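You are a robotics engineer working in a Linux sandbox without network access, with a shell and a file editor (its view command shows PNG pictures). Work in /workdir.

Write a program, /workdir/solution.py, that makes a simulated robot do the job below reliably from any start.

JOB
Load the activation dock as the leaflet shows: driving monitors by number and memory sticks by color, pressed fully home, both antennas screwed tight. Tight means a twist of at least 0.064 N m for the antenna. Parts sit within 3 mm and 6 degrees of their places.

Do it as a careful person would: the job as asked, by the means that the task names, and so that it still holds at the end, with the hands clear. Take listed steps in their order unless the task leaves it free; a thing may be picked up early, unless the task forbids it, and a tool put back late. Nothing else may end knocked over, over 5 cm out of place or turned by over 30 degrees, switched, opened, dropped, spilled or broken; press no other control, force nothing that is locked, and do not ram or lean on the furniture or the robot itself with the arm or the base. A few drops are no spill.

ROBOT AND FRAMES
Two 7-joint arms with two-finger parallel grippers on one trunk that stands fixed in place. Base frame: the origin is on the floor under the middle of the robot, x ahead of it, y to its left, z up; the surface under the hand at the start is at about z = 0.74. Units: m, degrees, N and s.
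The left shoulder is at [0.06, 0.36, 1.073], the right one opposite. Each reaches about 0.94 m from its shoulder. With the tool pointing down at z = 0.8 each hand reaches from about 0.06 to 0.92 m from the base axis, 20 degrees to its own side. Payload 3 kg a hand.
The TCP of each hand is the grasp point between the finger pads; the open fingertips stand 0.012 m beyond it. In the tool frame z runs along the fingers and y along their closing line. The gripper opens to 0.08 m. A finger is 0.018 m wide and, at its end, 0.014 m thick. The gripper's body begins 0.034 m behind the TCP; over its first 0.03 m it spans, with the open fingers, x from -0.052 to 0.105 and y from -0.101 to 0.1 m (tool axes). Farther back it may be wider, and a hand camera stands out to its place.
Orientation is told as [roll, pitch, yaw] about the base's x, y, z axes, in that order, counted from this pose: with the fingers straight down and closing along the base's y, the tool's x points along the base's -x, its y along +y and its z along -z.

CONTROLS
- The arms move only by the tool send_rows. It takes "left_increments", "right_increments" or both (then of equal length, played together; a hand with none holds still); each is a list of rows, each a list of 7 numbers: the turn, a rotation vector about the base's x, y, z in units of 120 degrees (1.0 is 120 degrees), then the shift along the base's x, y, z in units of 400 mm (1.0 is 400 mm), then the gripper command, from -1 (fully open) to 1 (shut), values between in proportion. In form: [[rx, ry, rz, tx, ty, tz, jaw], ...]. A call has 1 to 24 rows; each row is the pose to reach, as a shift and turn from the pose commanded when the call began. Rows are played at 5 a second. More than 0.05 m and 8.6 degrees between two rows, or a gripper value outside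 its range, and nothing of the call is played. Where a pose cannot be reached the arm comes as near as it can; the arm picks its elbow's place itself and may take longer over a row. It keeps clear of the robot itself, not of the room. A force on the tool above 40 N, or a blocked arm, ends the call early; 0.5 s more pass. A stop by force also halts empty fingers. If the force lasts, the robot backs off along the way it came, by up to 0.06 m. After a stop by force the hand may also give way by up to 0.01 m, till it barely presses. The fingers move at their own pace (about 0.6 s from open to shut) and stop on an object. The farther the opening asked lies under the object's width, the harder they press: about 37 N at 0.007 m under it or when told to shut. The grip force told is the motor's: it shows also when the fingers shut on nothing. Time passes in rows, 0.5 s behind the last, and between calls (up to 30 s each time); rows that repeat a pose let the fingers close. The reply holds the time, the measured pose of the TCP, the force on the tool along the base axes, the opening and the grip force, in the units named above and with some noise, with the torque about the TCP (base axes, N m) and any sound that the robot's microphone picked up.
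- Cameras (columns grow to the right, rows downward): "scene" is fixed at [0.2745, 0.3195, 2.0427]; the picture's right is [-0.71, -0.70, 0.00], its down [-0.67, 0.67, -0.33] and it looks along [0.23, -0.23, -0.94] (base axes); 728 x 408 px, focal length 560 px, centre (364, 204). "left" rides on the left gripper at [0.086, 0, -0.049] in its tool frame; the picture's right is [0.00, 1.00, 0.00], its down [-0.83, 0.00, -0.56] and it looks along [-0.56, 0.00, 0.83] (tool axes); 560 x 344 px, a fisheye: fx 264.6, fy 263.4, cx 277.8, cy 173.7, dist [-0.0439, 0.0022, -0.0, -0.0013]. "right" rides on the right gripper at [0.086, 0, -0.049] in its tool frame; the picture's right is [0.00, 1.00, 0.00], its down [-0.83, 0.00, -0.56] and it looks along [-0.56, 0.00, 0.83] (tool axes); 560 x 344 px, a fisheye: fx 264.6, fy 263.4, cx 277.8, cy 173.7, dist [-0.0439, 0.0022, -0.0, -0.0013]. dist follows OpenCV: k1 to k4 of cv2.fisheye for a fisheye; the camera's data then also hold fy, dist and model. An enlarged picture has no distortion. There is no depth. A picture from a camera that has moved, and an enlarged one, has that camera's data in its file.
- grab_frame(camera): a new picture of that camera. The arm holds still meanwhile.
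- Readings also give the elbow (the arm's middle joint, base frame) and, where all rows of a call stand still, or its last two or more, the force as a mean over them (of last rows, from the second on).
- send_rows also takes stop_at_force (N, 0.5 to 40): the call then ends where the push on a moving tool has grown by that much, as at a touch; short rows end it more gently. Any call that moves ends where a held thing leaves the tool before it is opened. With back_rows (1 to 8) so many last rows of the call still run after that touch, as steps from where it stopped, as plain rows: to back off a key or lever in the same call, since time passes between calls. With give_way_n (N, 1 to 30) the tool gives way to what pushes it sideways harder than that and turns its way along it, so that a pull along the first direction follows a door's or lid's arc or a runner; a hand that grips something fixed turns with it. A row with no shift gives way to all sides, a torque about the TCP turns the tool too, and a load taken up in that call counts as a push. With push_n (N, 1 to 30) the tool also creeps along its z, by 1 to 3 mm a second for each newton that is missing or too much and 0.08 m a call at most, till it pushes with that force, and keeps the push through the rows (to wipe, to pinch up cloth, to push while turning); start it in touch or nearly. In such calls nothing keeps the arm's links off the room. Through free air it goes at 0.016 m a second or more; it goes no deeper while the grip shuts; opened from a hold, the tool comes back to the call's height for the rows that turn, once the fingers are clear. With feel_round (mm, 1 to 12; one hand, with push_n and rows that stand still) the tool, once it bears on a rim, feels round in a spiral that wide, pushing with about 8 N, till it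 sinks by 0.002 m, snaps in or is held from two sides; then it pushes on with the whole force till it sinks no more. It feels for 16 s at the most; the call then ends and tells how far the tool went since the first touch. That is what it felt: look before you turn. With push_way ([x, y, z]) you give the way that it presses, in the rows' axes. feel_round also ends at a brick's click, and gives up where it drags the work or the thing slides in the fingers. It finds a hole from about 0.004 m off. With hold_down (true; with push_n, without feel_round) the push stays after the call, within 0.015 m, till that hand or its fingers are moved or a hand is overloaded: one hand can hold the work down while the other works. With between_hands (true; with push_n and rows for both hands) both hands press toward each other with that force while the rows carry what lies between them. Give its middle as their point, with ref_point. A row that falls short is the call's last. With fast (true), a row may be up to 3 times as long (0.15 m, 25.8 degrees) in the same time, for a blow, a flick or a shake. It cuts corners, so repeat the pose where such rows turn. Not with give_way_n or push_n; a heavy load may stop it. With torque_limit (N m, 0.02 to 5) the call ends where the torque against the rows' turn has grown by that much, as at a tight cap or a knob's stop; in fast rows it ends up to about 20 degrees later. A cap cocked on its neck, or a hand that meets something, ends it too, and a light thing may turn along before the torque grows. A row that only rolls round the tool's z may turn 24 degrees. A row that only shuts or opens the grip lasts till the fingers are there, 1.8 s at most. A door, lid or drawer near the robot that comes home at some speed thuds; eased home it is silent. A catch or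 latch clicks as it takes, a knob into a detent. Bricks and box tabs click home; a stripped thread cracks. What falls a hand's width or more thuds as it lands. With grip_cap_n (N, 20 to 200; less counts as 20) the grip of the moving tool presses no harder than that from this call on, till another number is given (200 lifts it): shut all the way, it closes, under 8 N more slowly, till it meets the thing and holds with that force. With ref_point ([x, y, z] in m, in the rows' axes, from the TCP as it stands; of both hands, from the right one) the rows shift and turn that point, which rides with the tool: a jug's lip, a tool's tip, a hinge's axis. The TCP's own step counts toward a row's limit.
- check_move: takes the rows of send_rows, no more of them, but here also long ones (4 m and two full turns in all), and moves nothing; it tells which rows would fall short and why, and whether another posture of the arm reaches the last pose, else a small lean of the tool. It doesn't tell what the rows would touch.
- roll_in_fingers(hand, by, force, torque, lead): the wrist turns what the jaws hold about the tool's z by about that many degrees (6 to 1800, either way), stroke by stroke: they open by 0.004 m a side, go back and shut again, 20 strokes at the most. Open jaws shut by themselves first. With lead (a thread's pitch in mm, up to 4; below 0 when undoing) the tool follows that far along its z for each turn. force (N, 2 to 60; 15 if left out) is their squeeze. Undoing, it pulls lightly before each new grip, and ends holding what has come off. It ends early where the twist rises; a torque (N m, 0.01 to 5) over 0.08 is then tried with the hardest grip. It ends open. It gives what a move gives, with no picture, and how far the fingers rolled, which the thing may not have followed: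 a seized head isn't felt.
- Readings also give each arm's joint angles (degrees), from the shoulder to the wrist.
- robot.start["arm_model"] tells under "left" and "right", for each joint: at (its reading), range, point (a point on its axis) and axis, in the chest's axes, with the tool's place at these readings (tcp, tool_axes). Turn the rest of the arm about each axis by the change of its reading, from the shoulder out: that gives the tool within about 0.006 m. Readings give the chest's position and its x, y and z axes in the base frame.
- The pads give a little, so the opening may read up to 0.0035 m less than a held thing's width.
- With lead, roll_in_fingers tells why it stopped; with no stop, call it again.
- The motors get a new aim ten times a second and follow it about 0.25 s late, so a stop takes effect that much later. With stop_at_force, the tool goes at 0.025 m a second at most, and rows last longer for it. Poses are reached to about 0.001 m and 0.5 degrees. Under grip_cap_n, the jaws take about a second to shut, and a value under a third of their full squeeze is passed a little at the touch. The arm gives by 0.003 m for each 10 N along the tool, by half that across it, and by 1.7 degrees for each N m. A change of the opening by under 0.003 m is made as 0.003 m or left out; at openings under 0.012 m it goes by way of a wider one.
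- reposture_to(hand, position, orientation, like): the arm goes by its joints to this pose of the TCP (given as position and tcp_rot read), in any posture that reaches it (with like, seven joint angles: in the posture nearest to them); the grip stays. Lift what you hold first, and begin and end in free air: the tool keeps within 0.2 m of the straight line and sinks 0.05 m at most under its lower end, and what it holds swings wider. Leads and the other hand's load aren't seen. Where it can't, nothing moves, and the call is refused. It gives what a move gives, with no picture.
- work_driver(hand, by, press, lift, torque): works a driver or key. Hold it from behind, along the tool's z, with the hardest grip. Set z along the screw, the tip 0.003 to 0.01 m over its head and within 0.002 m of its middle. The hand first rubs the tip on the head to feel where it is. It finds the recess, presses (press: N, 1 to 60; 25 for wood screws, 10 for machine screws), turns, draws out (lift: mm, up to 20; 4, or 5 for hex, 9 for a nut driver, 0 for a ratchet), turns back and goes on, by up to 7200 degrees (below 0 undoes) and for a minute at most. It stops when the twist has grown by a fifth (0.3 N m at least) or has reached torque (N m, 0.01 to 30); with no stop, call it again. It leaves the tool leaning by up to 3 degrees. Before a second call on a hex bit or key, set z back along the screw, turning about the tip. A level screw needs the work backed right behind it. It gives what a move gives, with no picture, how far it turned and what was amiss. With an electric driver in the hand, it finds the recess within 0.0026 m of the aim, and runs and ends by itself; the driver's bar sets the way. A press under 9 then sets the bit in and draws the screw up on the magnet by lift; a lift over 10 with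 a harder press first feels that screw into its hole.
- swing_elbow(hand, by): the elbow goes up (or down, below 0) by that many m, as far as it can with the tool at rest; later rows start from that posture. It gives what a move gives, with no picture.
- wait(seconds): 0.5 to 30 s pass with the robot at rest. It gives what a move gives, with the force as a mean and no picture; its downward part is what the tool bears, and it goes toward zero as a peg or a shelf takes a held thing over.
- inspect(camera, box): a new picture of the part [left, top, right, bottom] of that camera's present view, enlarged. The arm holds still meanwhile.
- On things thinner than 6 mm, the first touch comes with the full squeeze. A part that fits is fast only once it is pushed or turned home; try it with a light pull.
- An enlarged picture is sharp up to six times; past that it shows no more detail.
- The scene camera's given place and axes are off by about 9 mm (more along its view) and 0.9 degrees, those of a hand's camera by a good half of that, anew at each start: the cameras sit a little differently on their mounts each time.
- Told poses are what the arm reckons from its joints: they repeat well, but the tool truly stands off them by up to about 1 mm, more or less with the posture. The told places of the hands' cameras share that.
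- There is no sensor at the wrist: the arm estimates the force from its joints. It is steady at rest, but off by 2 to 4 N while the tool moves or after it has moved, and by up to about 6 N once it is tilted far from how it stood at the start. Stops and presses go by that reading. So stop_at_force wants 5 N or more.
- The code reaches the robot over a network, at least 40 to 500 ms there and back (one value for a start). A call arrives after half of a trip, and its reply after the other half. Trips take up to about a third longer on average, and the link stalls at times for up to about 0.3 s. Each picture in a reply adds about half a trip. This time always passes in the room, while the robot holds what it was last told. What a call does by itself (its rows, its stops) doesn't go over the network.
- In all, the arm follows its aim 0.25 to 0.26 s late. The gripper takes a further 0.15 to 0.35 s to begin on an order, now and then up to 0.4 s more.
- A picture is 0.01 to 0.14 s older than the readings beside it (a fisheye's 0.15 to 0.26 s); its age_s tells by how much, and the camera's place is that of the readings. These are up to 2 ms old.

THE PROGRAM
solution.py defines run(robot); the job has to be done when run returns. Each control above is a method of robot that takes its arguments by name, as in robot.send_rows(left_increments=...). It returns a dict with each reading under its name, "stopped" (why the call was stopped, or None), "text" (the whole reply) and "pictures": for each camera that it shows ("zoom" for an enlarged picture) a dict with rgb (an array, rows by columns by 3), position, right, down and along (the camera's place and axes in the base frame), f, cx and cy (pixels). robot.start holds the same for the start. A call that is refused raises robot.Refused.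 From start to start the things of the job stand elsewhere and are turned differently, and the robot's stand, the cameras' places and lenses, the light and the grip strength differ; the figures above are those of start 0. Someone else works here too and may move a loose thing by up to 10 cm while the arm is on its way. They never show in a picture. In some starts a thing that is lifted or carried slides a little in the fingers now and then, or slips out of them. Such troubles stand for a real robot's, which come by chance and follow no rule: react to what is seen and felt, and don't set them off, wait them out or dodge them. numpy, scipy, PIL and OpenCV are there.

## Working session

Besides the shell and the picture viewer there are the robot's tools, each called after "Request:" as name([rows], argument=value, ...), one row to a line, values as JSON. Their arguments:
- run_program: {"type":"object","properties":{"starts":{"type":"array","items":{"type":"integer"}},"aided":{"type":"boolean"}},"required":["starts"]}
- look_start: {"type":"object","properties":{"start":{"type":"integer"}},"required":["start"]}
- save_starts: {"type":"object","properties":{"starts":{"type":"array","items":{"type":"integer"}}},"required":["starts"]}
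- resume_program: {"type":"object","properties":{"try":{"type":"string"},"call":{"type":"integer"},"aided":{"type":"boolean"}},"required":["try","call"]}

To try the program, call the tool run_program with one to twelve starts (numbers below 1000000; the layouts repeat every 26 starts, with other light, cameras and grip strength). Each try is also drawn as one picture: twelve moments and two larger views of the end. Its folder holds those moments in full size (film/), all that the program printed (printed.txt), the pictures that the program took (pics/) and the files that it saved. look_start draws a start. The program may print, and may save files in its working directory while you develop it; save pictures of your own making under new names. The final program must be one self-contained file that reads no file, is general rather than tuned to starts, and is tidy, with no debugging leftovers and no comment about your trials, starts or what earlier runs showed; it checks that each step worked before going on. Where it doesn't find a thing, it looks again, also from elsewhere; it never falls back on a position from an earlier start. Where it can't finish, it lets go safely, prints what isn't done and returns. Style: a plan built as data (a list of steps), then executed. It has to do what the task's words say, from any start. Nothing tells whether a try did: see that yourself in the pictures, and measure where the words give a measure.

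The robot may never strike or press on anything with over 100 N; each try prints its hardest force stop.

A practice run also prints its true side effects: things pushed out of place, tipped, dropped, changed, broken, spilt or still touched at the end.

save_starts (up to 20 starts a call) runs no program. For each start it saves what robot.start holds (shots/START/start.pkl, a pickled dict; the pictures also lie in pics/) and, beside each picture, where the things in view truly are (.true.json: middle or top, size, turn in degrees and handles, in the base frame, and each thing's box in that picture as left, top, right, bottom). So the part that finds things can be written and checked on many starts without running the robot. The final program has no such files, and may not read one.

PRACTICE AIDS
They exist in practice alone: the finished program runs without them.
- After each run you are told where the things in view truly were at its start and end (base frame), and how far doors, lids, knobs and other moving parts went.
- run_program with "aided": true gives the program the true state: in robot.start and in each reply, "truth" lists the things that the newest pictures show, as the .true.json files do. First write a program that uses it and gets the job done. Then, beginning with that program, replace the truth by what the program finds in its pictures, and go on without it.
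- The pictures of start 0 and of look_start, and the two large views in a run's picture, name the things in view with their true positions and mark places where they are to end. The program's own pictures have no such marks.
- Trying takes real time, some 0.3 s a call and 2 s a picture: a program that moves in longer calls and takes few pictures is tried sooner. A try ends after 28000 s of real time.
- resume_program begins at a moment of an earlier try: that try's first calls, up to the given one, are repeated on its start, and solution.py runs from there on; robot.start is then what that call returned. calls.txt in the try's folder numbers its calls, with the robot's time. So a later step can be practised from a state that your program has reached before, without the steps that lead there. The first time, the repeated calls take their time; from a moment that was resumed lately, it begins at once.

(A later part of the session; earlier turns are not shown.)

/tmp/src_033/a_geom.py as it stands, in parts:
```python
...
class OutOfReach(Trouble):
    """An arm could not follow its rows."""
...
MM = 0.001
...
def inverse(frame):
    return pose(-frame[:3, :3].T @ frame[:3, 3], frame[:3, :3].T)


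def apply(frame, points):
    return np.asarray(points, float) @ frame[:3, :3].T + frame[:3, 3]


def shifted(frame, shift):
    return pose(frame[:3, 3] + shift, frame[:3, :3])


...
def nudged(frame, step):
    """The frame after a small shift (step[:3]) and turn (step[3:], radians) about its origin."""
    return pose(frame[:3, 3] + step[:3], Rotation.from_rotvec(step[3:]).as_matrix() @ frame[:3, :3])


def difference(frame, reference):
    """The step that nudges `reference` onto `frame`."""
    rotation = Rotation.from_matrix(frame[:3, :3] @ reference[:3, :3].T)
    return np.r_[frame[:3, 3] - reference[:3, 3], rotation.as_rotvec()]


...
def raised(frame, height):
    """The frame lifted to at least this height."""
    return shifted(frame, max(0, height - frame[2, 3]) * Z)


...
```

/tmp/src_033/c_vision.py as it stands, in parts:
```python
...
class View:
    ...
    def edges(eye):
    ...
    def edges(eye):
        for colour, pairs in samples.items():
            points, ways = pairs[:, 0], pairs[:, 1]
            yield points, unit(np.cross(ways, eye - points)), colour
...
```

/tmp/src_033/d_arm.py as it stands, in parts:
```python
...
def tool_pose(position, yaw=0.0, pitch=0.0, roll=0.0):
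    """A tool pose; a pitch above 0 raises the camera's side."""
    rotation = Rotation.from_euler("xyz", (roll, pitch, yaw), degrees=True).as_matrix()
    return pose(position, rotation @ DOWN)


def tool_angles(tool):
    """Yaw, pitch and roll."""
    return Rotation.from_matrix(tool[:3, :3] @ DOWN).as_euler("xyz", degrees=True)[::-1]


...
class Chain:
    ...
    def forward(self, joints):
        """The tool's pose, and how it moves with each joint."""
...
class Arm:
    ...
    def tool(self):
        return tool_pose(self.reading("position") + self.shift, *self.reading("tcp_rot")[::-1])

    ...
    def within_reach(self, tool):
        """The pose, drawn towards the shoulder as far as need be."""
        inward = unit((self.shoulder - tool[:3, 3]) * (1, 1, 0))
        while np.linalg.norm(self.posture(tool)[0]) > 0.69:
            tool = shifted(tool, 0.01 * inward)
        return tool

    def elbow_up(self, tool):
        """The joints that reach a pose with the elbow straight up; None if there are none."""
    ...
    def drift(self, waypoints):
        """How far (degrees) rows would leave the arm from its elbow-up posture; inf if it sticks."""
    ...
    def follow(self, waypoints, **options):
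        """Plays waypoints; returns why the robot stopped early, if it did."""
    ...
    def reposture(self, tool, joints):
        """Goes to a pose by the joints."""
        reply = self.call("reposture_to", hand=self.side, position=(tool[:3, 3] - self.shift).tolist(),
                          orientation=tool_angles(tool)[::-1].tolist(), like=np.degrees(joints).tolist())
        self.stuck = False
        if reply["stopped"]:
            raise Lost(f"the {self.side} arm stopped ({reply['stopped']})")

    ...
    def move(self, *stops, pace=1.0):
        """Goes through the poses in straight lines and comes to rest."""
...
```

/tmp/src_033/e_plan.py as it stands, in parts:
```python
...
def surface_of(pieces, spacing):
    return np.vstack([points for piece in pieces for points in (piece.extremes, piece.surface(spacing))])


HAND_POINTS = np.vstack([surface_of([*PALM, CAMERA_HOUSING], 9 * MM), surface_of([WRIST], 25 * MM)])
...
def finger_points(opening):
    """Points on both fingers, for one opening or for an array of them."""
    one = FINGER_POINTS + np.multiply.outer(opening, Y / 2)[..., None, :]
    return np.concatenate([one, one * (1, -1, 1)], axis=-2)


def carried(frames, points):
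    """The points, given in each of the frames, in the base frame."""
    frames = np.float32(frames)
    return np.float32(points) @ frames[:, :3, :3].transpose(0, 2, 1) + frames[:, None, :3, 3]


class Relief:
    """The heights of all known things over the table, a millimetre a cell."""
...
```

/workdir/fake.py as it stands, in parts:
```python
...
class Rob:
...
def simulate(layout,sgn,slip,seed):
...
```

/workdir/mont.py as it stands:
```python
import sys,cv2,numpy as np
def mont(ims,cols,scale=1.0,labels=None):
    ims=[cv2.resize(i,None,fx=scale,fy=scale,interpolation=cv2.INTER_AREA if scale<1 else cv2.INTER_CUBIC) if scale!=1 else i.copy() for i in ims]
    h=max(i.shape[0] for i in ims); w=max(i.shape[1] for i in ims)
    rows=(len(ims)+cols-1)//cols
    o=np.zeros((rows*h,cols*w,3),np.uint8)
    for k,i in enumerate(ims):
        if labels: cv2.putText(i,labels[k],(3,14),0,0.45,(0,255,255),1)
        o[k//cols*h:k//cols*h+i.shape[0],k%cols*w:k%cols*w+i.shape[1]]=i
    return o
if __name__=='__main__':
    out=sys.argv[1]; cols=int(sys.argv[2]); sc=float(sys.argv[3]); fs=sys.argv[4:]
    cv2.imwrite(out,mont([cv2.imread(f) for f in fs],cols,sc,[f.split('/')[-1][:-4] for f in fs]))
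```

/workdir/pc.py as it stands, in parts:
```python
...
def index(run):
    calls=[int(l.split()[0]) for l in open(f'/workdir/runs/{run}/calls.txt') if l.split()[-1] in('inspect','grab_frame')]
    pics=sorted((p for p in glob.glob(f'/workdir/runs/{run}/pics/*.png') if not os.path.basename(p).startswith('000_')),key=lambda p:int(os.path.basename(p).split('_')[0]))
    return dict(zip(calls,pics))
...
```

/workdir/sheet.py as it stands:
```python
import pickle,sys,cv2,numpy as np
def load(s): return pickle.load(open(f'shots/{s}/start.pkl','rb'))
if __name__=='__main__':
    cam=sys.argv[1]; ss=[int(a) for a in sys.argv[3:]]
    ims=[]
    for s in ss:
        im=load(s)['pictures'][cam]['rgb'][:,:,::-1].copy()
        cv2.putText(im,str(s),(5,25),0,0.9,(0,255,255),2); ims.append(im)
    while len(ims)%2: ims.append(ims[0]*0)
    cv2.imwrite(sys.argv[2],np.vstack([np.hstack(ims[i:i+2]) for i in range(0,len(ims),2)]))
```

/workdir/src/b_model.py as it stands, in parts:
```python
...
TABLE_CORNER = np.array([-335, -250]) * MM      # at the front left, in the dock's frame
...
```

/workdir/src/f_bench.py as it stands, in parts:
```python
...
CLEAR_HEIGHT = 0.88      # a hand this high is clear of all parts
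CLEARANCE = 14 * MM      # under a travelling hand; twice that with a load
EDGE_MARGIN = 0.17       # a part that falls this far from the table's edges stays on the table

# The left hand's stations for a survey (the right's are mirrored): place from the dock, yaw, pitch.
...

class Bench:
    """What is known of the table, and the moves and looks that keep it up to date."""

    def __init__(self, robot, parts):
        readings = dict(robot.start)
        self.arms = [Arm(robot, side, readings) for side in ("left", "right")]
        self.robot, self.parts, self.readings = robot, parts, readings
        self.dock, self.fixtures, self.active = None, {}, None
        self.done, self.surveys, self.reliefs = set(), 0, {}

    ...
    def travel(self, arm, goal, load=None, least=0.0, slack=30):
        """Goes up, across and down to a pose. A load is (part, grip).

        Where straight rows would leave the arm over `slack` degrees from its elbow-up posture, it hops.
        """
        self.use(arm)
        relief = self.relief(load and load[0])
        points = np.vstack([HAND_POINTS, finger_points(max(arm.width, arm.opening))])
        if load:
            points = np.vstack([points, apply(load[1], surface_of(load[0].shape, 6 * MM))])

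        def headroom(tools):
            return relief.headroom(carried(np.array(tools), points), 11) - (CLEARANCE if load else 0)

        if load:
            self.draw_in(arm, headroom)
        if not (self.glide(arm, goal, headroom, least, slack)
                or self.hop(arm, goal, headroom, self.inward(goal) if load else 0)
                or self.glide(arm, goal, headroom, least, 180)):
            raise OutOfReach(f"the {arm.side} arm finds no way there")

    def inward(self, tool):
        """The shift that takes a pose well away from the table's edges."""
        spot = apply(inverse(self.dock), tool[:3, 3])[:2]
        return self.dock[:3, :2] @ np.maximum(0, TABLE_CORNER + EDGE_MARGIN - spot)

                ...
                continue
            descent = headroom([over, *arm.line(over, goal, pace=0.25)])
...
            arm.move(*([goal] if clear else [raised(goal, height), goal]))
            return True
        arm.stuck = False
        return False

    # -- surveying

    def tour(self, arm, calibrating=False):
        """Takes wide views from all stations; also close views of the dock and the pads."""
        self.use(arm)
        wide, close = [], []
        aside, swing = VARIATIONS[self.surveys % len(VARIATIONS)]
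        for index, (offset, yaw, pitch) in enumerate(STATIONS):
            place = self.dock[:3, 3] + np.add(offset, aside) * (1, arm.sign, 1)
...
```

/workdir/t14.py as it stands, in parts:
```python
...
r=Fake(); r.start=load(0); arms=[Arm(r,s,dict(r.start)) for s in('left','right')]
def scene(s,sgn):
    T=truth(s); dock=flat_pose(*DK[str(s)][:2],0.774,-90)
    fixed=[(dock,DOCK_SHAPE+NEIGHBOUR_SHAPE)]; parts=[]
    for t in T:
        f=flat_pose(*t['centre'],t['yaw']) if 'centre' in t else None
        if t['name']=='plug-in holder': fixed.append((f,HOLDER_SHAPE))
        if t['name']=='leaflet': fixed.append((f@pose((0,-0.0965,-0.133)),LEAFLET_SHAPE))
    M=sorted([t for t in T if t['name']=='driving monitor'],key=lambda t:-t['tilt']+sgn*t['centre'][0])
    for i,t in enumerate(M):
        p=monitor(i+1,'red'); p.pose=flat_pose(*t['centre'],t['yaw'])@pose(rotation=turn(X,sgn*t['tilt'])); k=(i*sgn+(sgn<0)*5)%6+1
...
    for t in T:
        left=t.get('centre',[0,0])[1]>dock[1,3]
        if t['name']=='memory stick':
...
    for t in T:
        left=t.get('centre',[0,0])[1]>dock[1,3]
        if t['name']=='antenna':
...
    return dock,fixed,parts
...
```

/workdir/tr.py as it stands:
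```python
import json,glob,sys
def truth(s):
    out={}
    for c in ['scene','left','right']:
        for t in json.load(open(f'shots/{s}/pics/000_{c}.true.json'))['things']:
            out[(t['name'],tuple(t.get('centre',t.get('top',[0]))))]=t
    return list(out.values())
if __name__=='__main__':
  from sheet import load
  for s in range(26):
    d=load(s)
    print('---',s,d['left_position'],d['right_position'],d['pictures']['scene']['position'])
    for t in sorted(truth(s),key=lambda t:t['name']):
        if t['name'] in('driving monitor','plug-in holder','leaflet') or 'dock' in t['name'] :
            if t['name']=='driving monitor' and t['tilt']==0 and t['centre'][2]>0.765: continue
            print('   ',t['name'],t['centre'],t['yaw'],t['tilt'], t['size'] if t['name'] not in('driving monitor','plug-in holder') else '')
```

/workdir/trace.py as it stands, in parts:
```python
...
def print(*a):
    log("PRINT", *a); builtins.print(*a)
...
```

```bash
cd /workdir; sed -i 's/NEIGHBOUR_SHAPE/SURROUNDINGS/' t14.py; head -20 dev.py; cat t14.py | head -30; cat > t52.py <<'E'
import fake, dev, sys, time
from fake import *
_d=Bench.draw_in
ST=[]
def di(self,arm,headroom):
    a=arm.tool; need=np.linalg.norm(self.inward(a)); _d(self,arm,headroom); b=arm.tool
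    ST.append((need*1000,np.linalg.norm((b-a)[:2,3])*1000,(b[2,3]-0.74)*1000))
Bench.draw_in=di
dev.search=None
sgn,slip,seed=int(sys.argv[1]),float(sys.argv[2]),int(sys.argv[3])
for s in map(int,sys.argv[4:]):
    ST.clear(); r,b,miss,msgs=simulate(s,sgn,slip,seed*100+s)
    print(s,'t%.0f'%r.t,'low%.0f'%(r.low*1000),*[f'{k}{v}' for k,v in r.C.items() if v and k!='rows'],[p.name for p in miss] or '',dict(Counter(m[:45] for m in msgs if 'slipped' not in m)) or '',' '.join('%.0f/%.0f/%.0f'%x for x in ST),flush=True)
E
(timeout 560 python3 t52.py 1 0 1 0 1 2 3 4 5 6 7 8 9 10 11 12 > /tmp/a.txt 2>&1 & timeout 560 python3 t52.py -1 0 1 13 14 15 16 17 18 19 20 21 22 23 24 25 > /tmp/b.txt 2>&1; wait); cat /tmp/a.txt /tmp/b.txt
```

```text
import glob,pickle,sys,time,os
for f in sorted(glob.glob('/workdir/src/*.py')): exec(open(f).read())
from mont import mont
np.set_printoptions(suppress=True,linewidth=200,precision=2)
def overlay(view,items,scale=1,raw=True):
    im=np.ascontiguousarray(np.clip(view.image*190,0,255).astype(np.uint8)[:,:,::-1])
    if scale!=1: im=cv2.resize(im,None,fx=scale,fy=scale,interpolation=cv2.INTER_CUBIC)
    for frame,pieces in items:
        for p in pieces:
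            pts,_=p.outline(apply(inverse(frame),view.eye),0.7*MM)
            for q in view.pixels(apply(frame,pts)):
                if abs(q).max()<5000: cv2.circle(im,tuple(int(round(c)) for c in (q+0.5)*scale-0.5),0,(0,255,255) if p.colour!='black' else (255,255,0),-1)
    return im
from dev import *
from tr import truth
from sheet import load
import json
DK=json.load(open('docks.json'))
class Fake: pass
r=Fake(); r.start=load(0); arms=[Arm(r,s,dict(r.start)) for s in('left','right')]
def scene(s,sgn):
    T=truth(s); dock=flat_pose(*DK[str(s)][:2],0.774,-90)
    fixed=[(dock,DOCK_SHAPE+SURROUNDINGS)]; parts=[]
    for t in T:
        f=flat_pose(*t['centre'],t['yaw']) if 'centre' in t else None
        if t['name']=='plug-in holder': fixed.append((f,HOLDER_SHAPE))
        if t['name']=='leaflet': fixed.append((f@pose((0,-0.0965,-0.133)),LEAFLET_SHAPE))
    M=sorted([t for t in T if t['name']=='driving monitor'],key=lambda t:-t['tilt']+sgn*t['centre'][0])
    for i,t in enumerate(M):
        p=monitor(i+1,'red'); p.pose=flat_pose(*t['centre'],t['yaw'])@pose(rotation=turn(X,sgn*t['tilt'])); k=(i*sgn+(sgn<0)*5)%6+1
        p.home=dock@pose((*np.array(SOCKETS[k])*MM,p.slot[2]*MM)); parts.append(p)
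    for t in T:
        left=t.get('centre',[0,0])[1]>dock[1,3]
        if t['name']=='memory stick':
            p=stick('pink' if left else 'purple'); p.home=dock@pose((*np.array(PORTS['pink' if left else 'purple'])*MM,p.slot[2]*MM)); p.pose=flat_pose(*t['centre'],t['yaw']); parts.append(p)
    for t in T:
        left=t.get('centre',[0,0])[1]>dock[1,3]
        if t['name']=='antenna':
            p=antenna('left' if left else 'right'); p.home=dock@pose((*np.array(STUDS['left' if left else 'right'])*MM,p.slot[2]*MM)); p.pose=flat_pose(*t['centre'],t['yaw']); parts.append(p)
    return dock,fixed,parts
if __name__=='__main__':
  sgn=int(sys.argv[1])
  for s in (map(int,sys.argv[2:]) if len(sys.argv)>2 else range(26)):
0 t819 low102 hop17 pick14   117/117/128 90/90/120 0/0/36 90/90/120 38/38/54 110/110/173 90/90/120 87/87/172 28/28/85 73/73/98 36/36/99 125/125/125 0/0/58 132/132/121
1 t892 low122 hop19 pick15 hopL1   78/78/138 90/90/120 21/21/89 103/103/124 90/90/120 0/0/32 99/99/116 90/90/119 33/33/86 59/59/118 57/57/94 75/75/171 116/116/117 6/0/58 110/110/114
2 t903 low104 hop17 pick16 hopref11   78/78/97 90/90/115 90/90/120 17/0/34 106/0/36 90/90/120 0/0/34 106/0/36 90/90/120 0/0/54 42/42/106 44/44/90 0/0/66 95/95/117 0/0/58 98/98/110
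3 t1058 low81 hop15 pick14 hopL4   114/114/129 110/110/134 46/0/39 89/89/127 0/0/36 110/110/124 89/88/127 0/0/61 65/65/96 60/60/95 44/44/113 125/125/125 0/0/58 117/117/116
4 t924 low105 pick17 hopL4 hop12   114/114/129 110/110/134 49/0/32 99/99/167 90/90/120 0/0/32 103/103/124 90/90/120 0/0/32 103/103/124 90/90/120 0/0/55 5/0/52 17/0/66 119/119/124 0/0/58 124/124/118
5 t910 low118 pick16 hop17 hopL1   53/53/79 106/106/121 90/90/120 77/77/98 106/0/36 90/90/120 0/0/32 103/103/124 90/90/120 0/0/55 40/40/105 12/0/55 0/0/66 105/105/120 0/0/58 74/74/103
6 t822 low96 pick14 hopL2 hop9   97/97/117 110/110/134 51/0/32 110/110/124 90/90/120 0/0/39 90/90/120 61/61/95 0/0/54 0/0/52 0/0/66 119/119/124 0/0/58 111/111/114
7 t960 low44 hop24 pick17   83/83/110 110/110/134 28/28/97 106/0/36 90/90/120 0/0/35 99/99/116 90/90/120 84/84/71 110/110/124 110/110/134 81/81/101 0/0/55 0/0/66 141/141/130 0/0/58 134/134/121
8 t907 low113 pick16 hopL2 hop20   94/94/115 90/90/120 94/94/115 90/90/120 94/94/108 110/110/124 90/90/120 0/0/42 110/0/36 90/90/120 55/55/115 0/0/54 0/0/66 109/109/121 0/0/58 112/112/115
13 t775 low113 pick13 hop15   71/71/65 106/0/36 90/90/120 65/0/36 90/90/120 0/0/54 0/0/54 71/71/98 83/83/115 0/0/60 128/128/126 0/0/58 124/124/118
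14 t950 low105 pick17 hop22 hopL4   0/0/34 103/103/124 90/90/120 0/0/32 103/103/124 110/110/134 23/23/89 97/97/120 110/110/134 67/0/39 90/90/120 38/38/103 0/0/55 0/0/66 93/93/116 0/0/58 90/90/108
15 t786 low117 pick13 hop12   49/49/60 70/70/106 119/119/132 110/110/134 105/105/119 90/90/120 0/0/55 0/0/55 53/53/114 0/0/66 108/108/120 0/0/58 108/108/113
16 t933 low110 pick16 hop21   0/0/35 119/119/130 70/70/106 25/25/104 70/70/134 93/93/144 110/110/173 110/110/134 118/0/42 110/110/134 0/0/55 28/28/130 32/32/98 127/127/126 0/0/58 108/108/113
17 t837 low111 pick15 hop16 hopL2   0/0/32 0/0/36 90/90/120 54/0/32 106/106/121 90/90/120 113/113/128 97/97/124 64/64/96 58/58/117 23/23/83 62/62/156 109/109/121 0/0/58 116/116/116
18 t938 low101 pick18 hop15 hopL1   0/0/34 114/114/127 70/70/106 36/36/54 77/77/142 111/111/134 81/81/99 106/0/36 110/110/134 91/91/106 106/0/36 90/90/120 0/0/55 64/64/96 0/0/66 116/116/123 0/0/58 121/121/117
19 t899 low103 pick16 hop20 hopL2   0/0/42 70/70/68 70/70/78 21/21/50 110/110/124 110/110/134 62/25/79 110/110/134 78/77/131 90/90/120 0/0/55 44/44/107 0/0/60 94/94/116 0/0/58 96/96/110
20 t943 low91 pick18 hop13 hopL1   48/48/83 114/114/127 110/110/134 0/0/35 117/117/129 110/110/134 44/44/103 110/110/134 67/0/32 120/120/132 110/110/134 104/104/122 90/90/120 4/0/57 54/54/126 122/122/125 0/0/58 117/117/116
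21 t831 low114 hop15 pick14 hopL2   0/0/36 85/85/111 90/90/120 98/98/121 90/90/120 93/0/42 90/90/120 0/0/55 0/0/54 34/34/100 0/0/66 91/91/115 0/0/58 87/87/107
22 t776 low122 pick12 hop11   115/115/126 90/90/120 77/77/130 90/90/120 17/0/64 0/0/54 18/0/58 0/0/54 0/0/66 76/76/124 0/0/58 71/71/82
```

```bash
cd /workdir; cat > /tmp/e2.py <<'E'
import re
s=open('src/f_bench.py').read()
a=s.index('        if load:\n            self.draw_in'); b=s.index('    # -- surveying')
new='''        if not (self.glide(arm, goal, headroom, load, least, slack) or self.hop(arm, goal, headroom, load)
                or self.glide(arm, goal, headroom, load, least, 180)):
            raise OutOfReach(f"the {arm.side} arm finds no way there")

    @staticmethod
    def glide(arm, goal, headroom, load, least, slack):
        """Goes to the pose by straight rows, no higher than need be; returns whether it could."""
        line = arm.line(arm.tool, goal, pace=0.3)
        middle = line[len(line) // 2]
        bypass = arm.within_reach(tool_pose(middle[:3, 3], tool_angles(middle)[0]))
        for stops in ([arm.tool, goal], [arm.tool, bypass, goal]):
            path = np.array([stops[0], *arm.path(*stops, pace=0.25)])
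            needed = path[:, 2, 3] - headroom(path) + CLEARANCE
            height = max(least, needed.max())
            first_leg = [stops[0], *arm.line(*stops[:2], pace=0.25)]
            start = ramp_up(first_leg, needed, height) if load else [raised(stops[0], height)]
            stops = start + [raised(stop, height) for stop in stops[1:]]
            if not arm.stuck and arm.drift(arm.path(arm.tool, *stops, goal, pace=0.4)) < slack:
                try:
                    arm.move(stops[0], *stops, stops[-1], goal)
                    return True
                except OutOfReach:
                    break
        return False

    def inland(self, tool, share=1.0):
        """The pose, shifted well away from the table's edges."""
        short = TABLE_CORNER + EDGE_MARGIN - apply(inverse(self.dock), tool[:3, 3])[:2]
        return shifted(tool, share * self.dock[:3, :2] @ np.maximum(0, short))

    def lift_inland(self, arm, headroom):
        """Lifts a load on a slant, away from the table's edges, if the way is clear."""
        start = shifted(arm.tool, max(0, CLEARANCE - headroom([arm.tool])[0]) * Z)
        for share in (1, 0.7, 0.4):
            end = raised(self.inland(start, share), HOP_HEIGHTS[0])
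            if (headroom(arm.line(start, end, pace=0.15)).min() > CLEARANCE
                    and np.isfinite(arm.drift(arm.path(arm.tool, start, end, pace=0.4)))):
                arm.follow(arm.path(arm.tool, start, start, end))
                return

    def hop(self, arm, goal, headroom, load):
        """Rises, goes by the joints into the elbow-up posture and comes down; returns whether it could."""
        aims = [goal, tool_pose(goal[:3, 3], tool_angles(goal)[0])]
        if load:
            self.lift_inland(arm, headroom)
            aims.insert(0, self.inland(goal))
        for height, aim in itertools.product(HOP_HEIGHTS, aims):
            if arm.tool[2, 3] < height - 0.01:
                arm.follow(arm.path(arm.tool, raised(arm.tool, CLEAR_HEIGHT),
                                    arm.within_reach(raised(arm.tool, height))))
            over = arm.within_reach(raised(aim, height))
            joints = arm.elbow_up(over)
            if joints is None:
                continue
            swing = [arm.chain.forward(between)[0] for between in np.linspace(arm.joints, joints, 30)]
            if headroom(swing).min() < 0.04:
                continue
            try:
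                arm.reposture(over, joints)
            except Refusal:
                continue
            descent = headroom([over, *arm.line(over, goal, pace=0.25)])
            clear = descent.min() > min(CLEARANCE, descent[-1] - MM)
            arm.move(*([goal] if clear else [raised(goal, height), goal]))
            return True
        arm.stuck = False
        return False

'''
s=s[:a]+new+s[b:]
s=s.replace('''EDGE_MARGIN = 0.17       # a part that falls this far from the table's edges stays on the table
''','''EDGE_MARGIN = 0.17       # a load is not lifted high nearer to the table's edges, if that can be helped
HOP_HEIGHTS = (0.9, 0.95, 1.0, 1.06)
''')
s=s.replace('''class Bench:
''','''def ramp_up(leg, needed, height):
    """The foot and the top of the gentlest climb along a leg that keeps above the needed heights."""
    foot = raised(leg[0], needed[0])
    climb = needed - foot[2, 3]
    steps = np.flatnonzero(climb > MM)
    top = min([len(leg) - 1, *(steps * (height - foot[2, 3]) / climb[steps])])
    return [foot, raised(leg[int(top)], height)]


class Bench:
''')
open('src/f_bench.py','w').write(s)
E
python3 /tmp/e2.py; awk 'length>110' src/*.py; cat > t52.py <<'E'
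import fake, dev, sys, time
from fake import *
ST=[]
_s=Rob.send_rows
def sr(s,**k):
    if s.held and s.held[0]+'_increments' in k and not s.screwing:
        a=s.held[0]; rows=np.array(k[a+'_increments']); P=s.cmd[a][:3,3]+rows[:,3:6]*0.4
        e=np.minimum(P[:,0]-(s.dock[0,3]-0.25),s.dock[1,3]+0.335-P[:,1]); ST.extend(zip(P[:,2]-0.74,e))
        p=s.held[1]; rel=Relief(s.fixed+[(f,q.shape) for q,f in s.true.items() if q is not p])
        if len(rows)>8 and 'push_n' not in k and 'stop_at_force' not in k:
            G=np.array([s.cmd[a]]+[nudged(s.cmd[a],np.r_[r[3:6]*0.4,np.radians(r[:3]*120)]) for r in rows])
            G=[nudged(g,difference(h,g)*u) for g,h in zip(G,G[1:]) for u in (0.25,0.5,0.75,1)]
            pts=np.vstack([HAND_POINTS,finger_points(s.w[a]),apply(s.held[2],surface_of(p.shape,4*MM))])
            hr=rel.headroom(carried(np.array(G),pts),4); far=[np.linalg.norm((g-s.cmd[a])[:2,3])>0.004 for g in G]
            if any(far): s.minclear=min(getattr(s,'minclear',9),hr[far].min())
    return _s(s,**k)
Rob.send_rows=sr
sgn,slip,seed=int(sys.argv[1]),float(sys.argv[2]),int(sys.argv[3])
for s in map(int,sys.argv[4:]):
    ST.clear(); r,b,miss,msgs=simulate(s,sgn,slip,seed*100+s); A=np.array(ST); ratio=A[:,0]/A[:,1]
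    print(s,'t%.0f'%r.t,'low%.0f'%(r.low*1000),*[f'{k}{v}' for k,v in r.C.items() if v and k!='rows'],[p.name for p in miss] or '',dict(Counter(m[:45] for m in msgs if 'slipped' not in m)) or '','rows>1: %d >1.3: %d max %.2f hmax %.0f clear %.0f'%((ratio>1).sum(),(ratio>1.3).sum(),ratio.max(),A[:,0].max()*1000,r.minclear*1000),flush=True)
E
mkdir -p /tmp/old && cp t52.py fake.py t14.py tr.py sheet.py mont.py docks.json /tmp/old/ && sed 's#/workdir/src#/tmp/src_033#' dev.py > /tmp/old/dev.py && sed -i 's/SURROUNDINGS/NEIGHBOUR_SHAPE/' /tmp/old/t14.py && ln -sfn /workdir/shots /tmp/old/shots
(timeout 560 python3 t52.py 1 0 1 0 1 2 3 4 5 6 7 8 9 10 11 12 > /tmp/a.txt 2>&1 & cd /tmp/old; timeout 560 python3 t52.py 1 0 1 0 1 2 3 4 5 6 7 8 9 10 11 12 > /tmp/b.txt 2>&1; wait); cat /tmp/a.txt; echo; cat /tmp/b.txt
```

```text
0 t789 low102 hop14 pick14   rows>1: 27 >1.3: 14 max 2.13 hmax 130 clear 28
1 t876 low131 hop17 pick15 hopref7 hopL2   rows>1: 11 >1.3: 4 max 1.52 hmax 160 clear 28
2 t889 low104 hop19 pick16 hopref12   rows>1: 8 >1.3: 2 max 1.61 hmax 130 clear 28
3 t1040 low81 hop15 pick14 hopL3   rows>1: 20 >1.3: 9 max 1.96 hmax 160 clear 28
4 t910 low105 pick17 hopL4 hop12   rows>1: 24 >1.3: 7 max 1.76 hmax 160 clear 26
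5 t900 low113 pick16 hop16 hopref7 hopL2   rows>1: 9 >1.3: 2 max 1.35 hmax 160 clear 28
6 t807 low96 pick14 hopL2 hop10   rows>1: 16 >1.3: 8 max 1.99 hmax 160 clear 28

0 t789 low102 hop14 pick14   rows>1: 52 >1.3: 18 max 2.83 hmax 130 clear 28
1 t875 low131 hop19 pick15 hopref8 hopL2   rows>1: 44 >1.3: 21 max 2.49 hmax 160 clear 28
2 t893 low104 hop17 pick16 hopref13   rows>1: 18 >1.3: 7 max 1.73 hmax 130 clear 28
3 t1038 low81 hop15 pick14 hopL3   rows>1: 50 >1.3: 21 max 3.11 hmax 160 clear 28
4 t912 low103 pick17 hopL4 hop12   rows>1: 56 >1.3: 29 max 2.87 hmax 160 clear 28
5 t891 low114 pick16 hop19 hopL1   rows>1: 23 >1.3: 7 max 2.37 hmax 160 clear 28
6 t808 low96 pick14 hopL2 hop11   rows>1: 35 >1.3: 20 max 2.75 hmax 160 clear 28
```

```bash
cd /workdir; ./mk.sh trace.py; python3 -c "import ast;ast.parse(open('solution.py').read())"; cat mk.sh; (nohup sh -c 'python3 t38.py 1 m; python3 t38.py 2 m' > /tmp/t38.txt 2>&1 &)
```

```text
#!/bin/bash
# mk.sh [extra files] : library + experiments
cat src/*.py $@ > solution.py
python -m py_compile solution.py && python -m pyflakes solution.py 2>/dev/null | head
```

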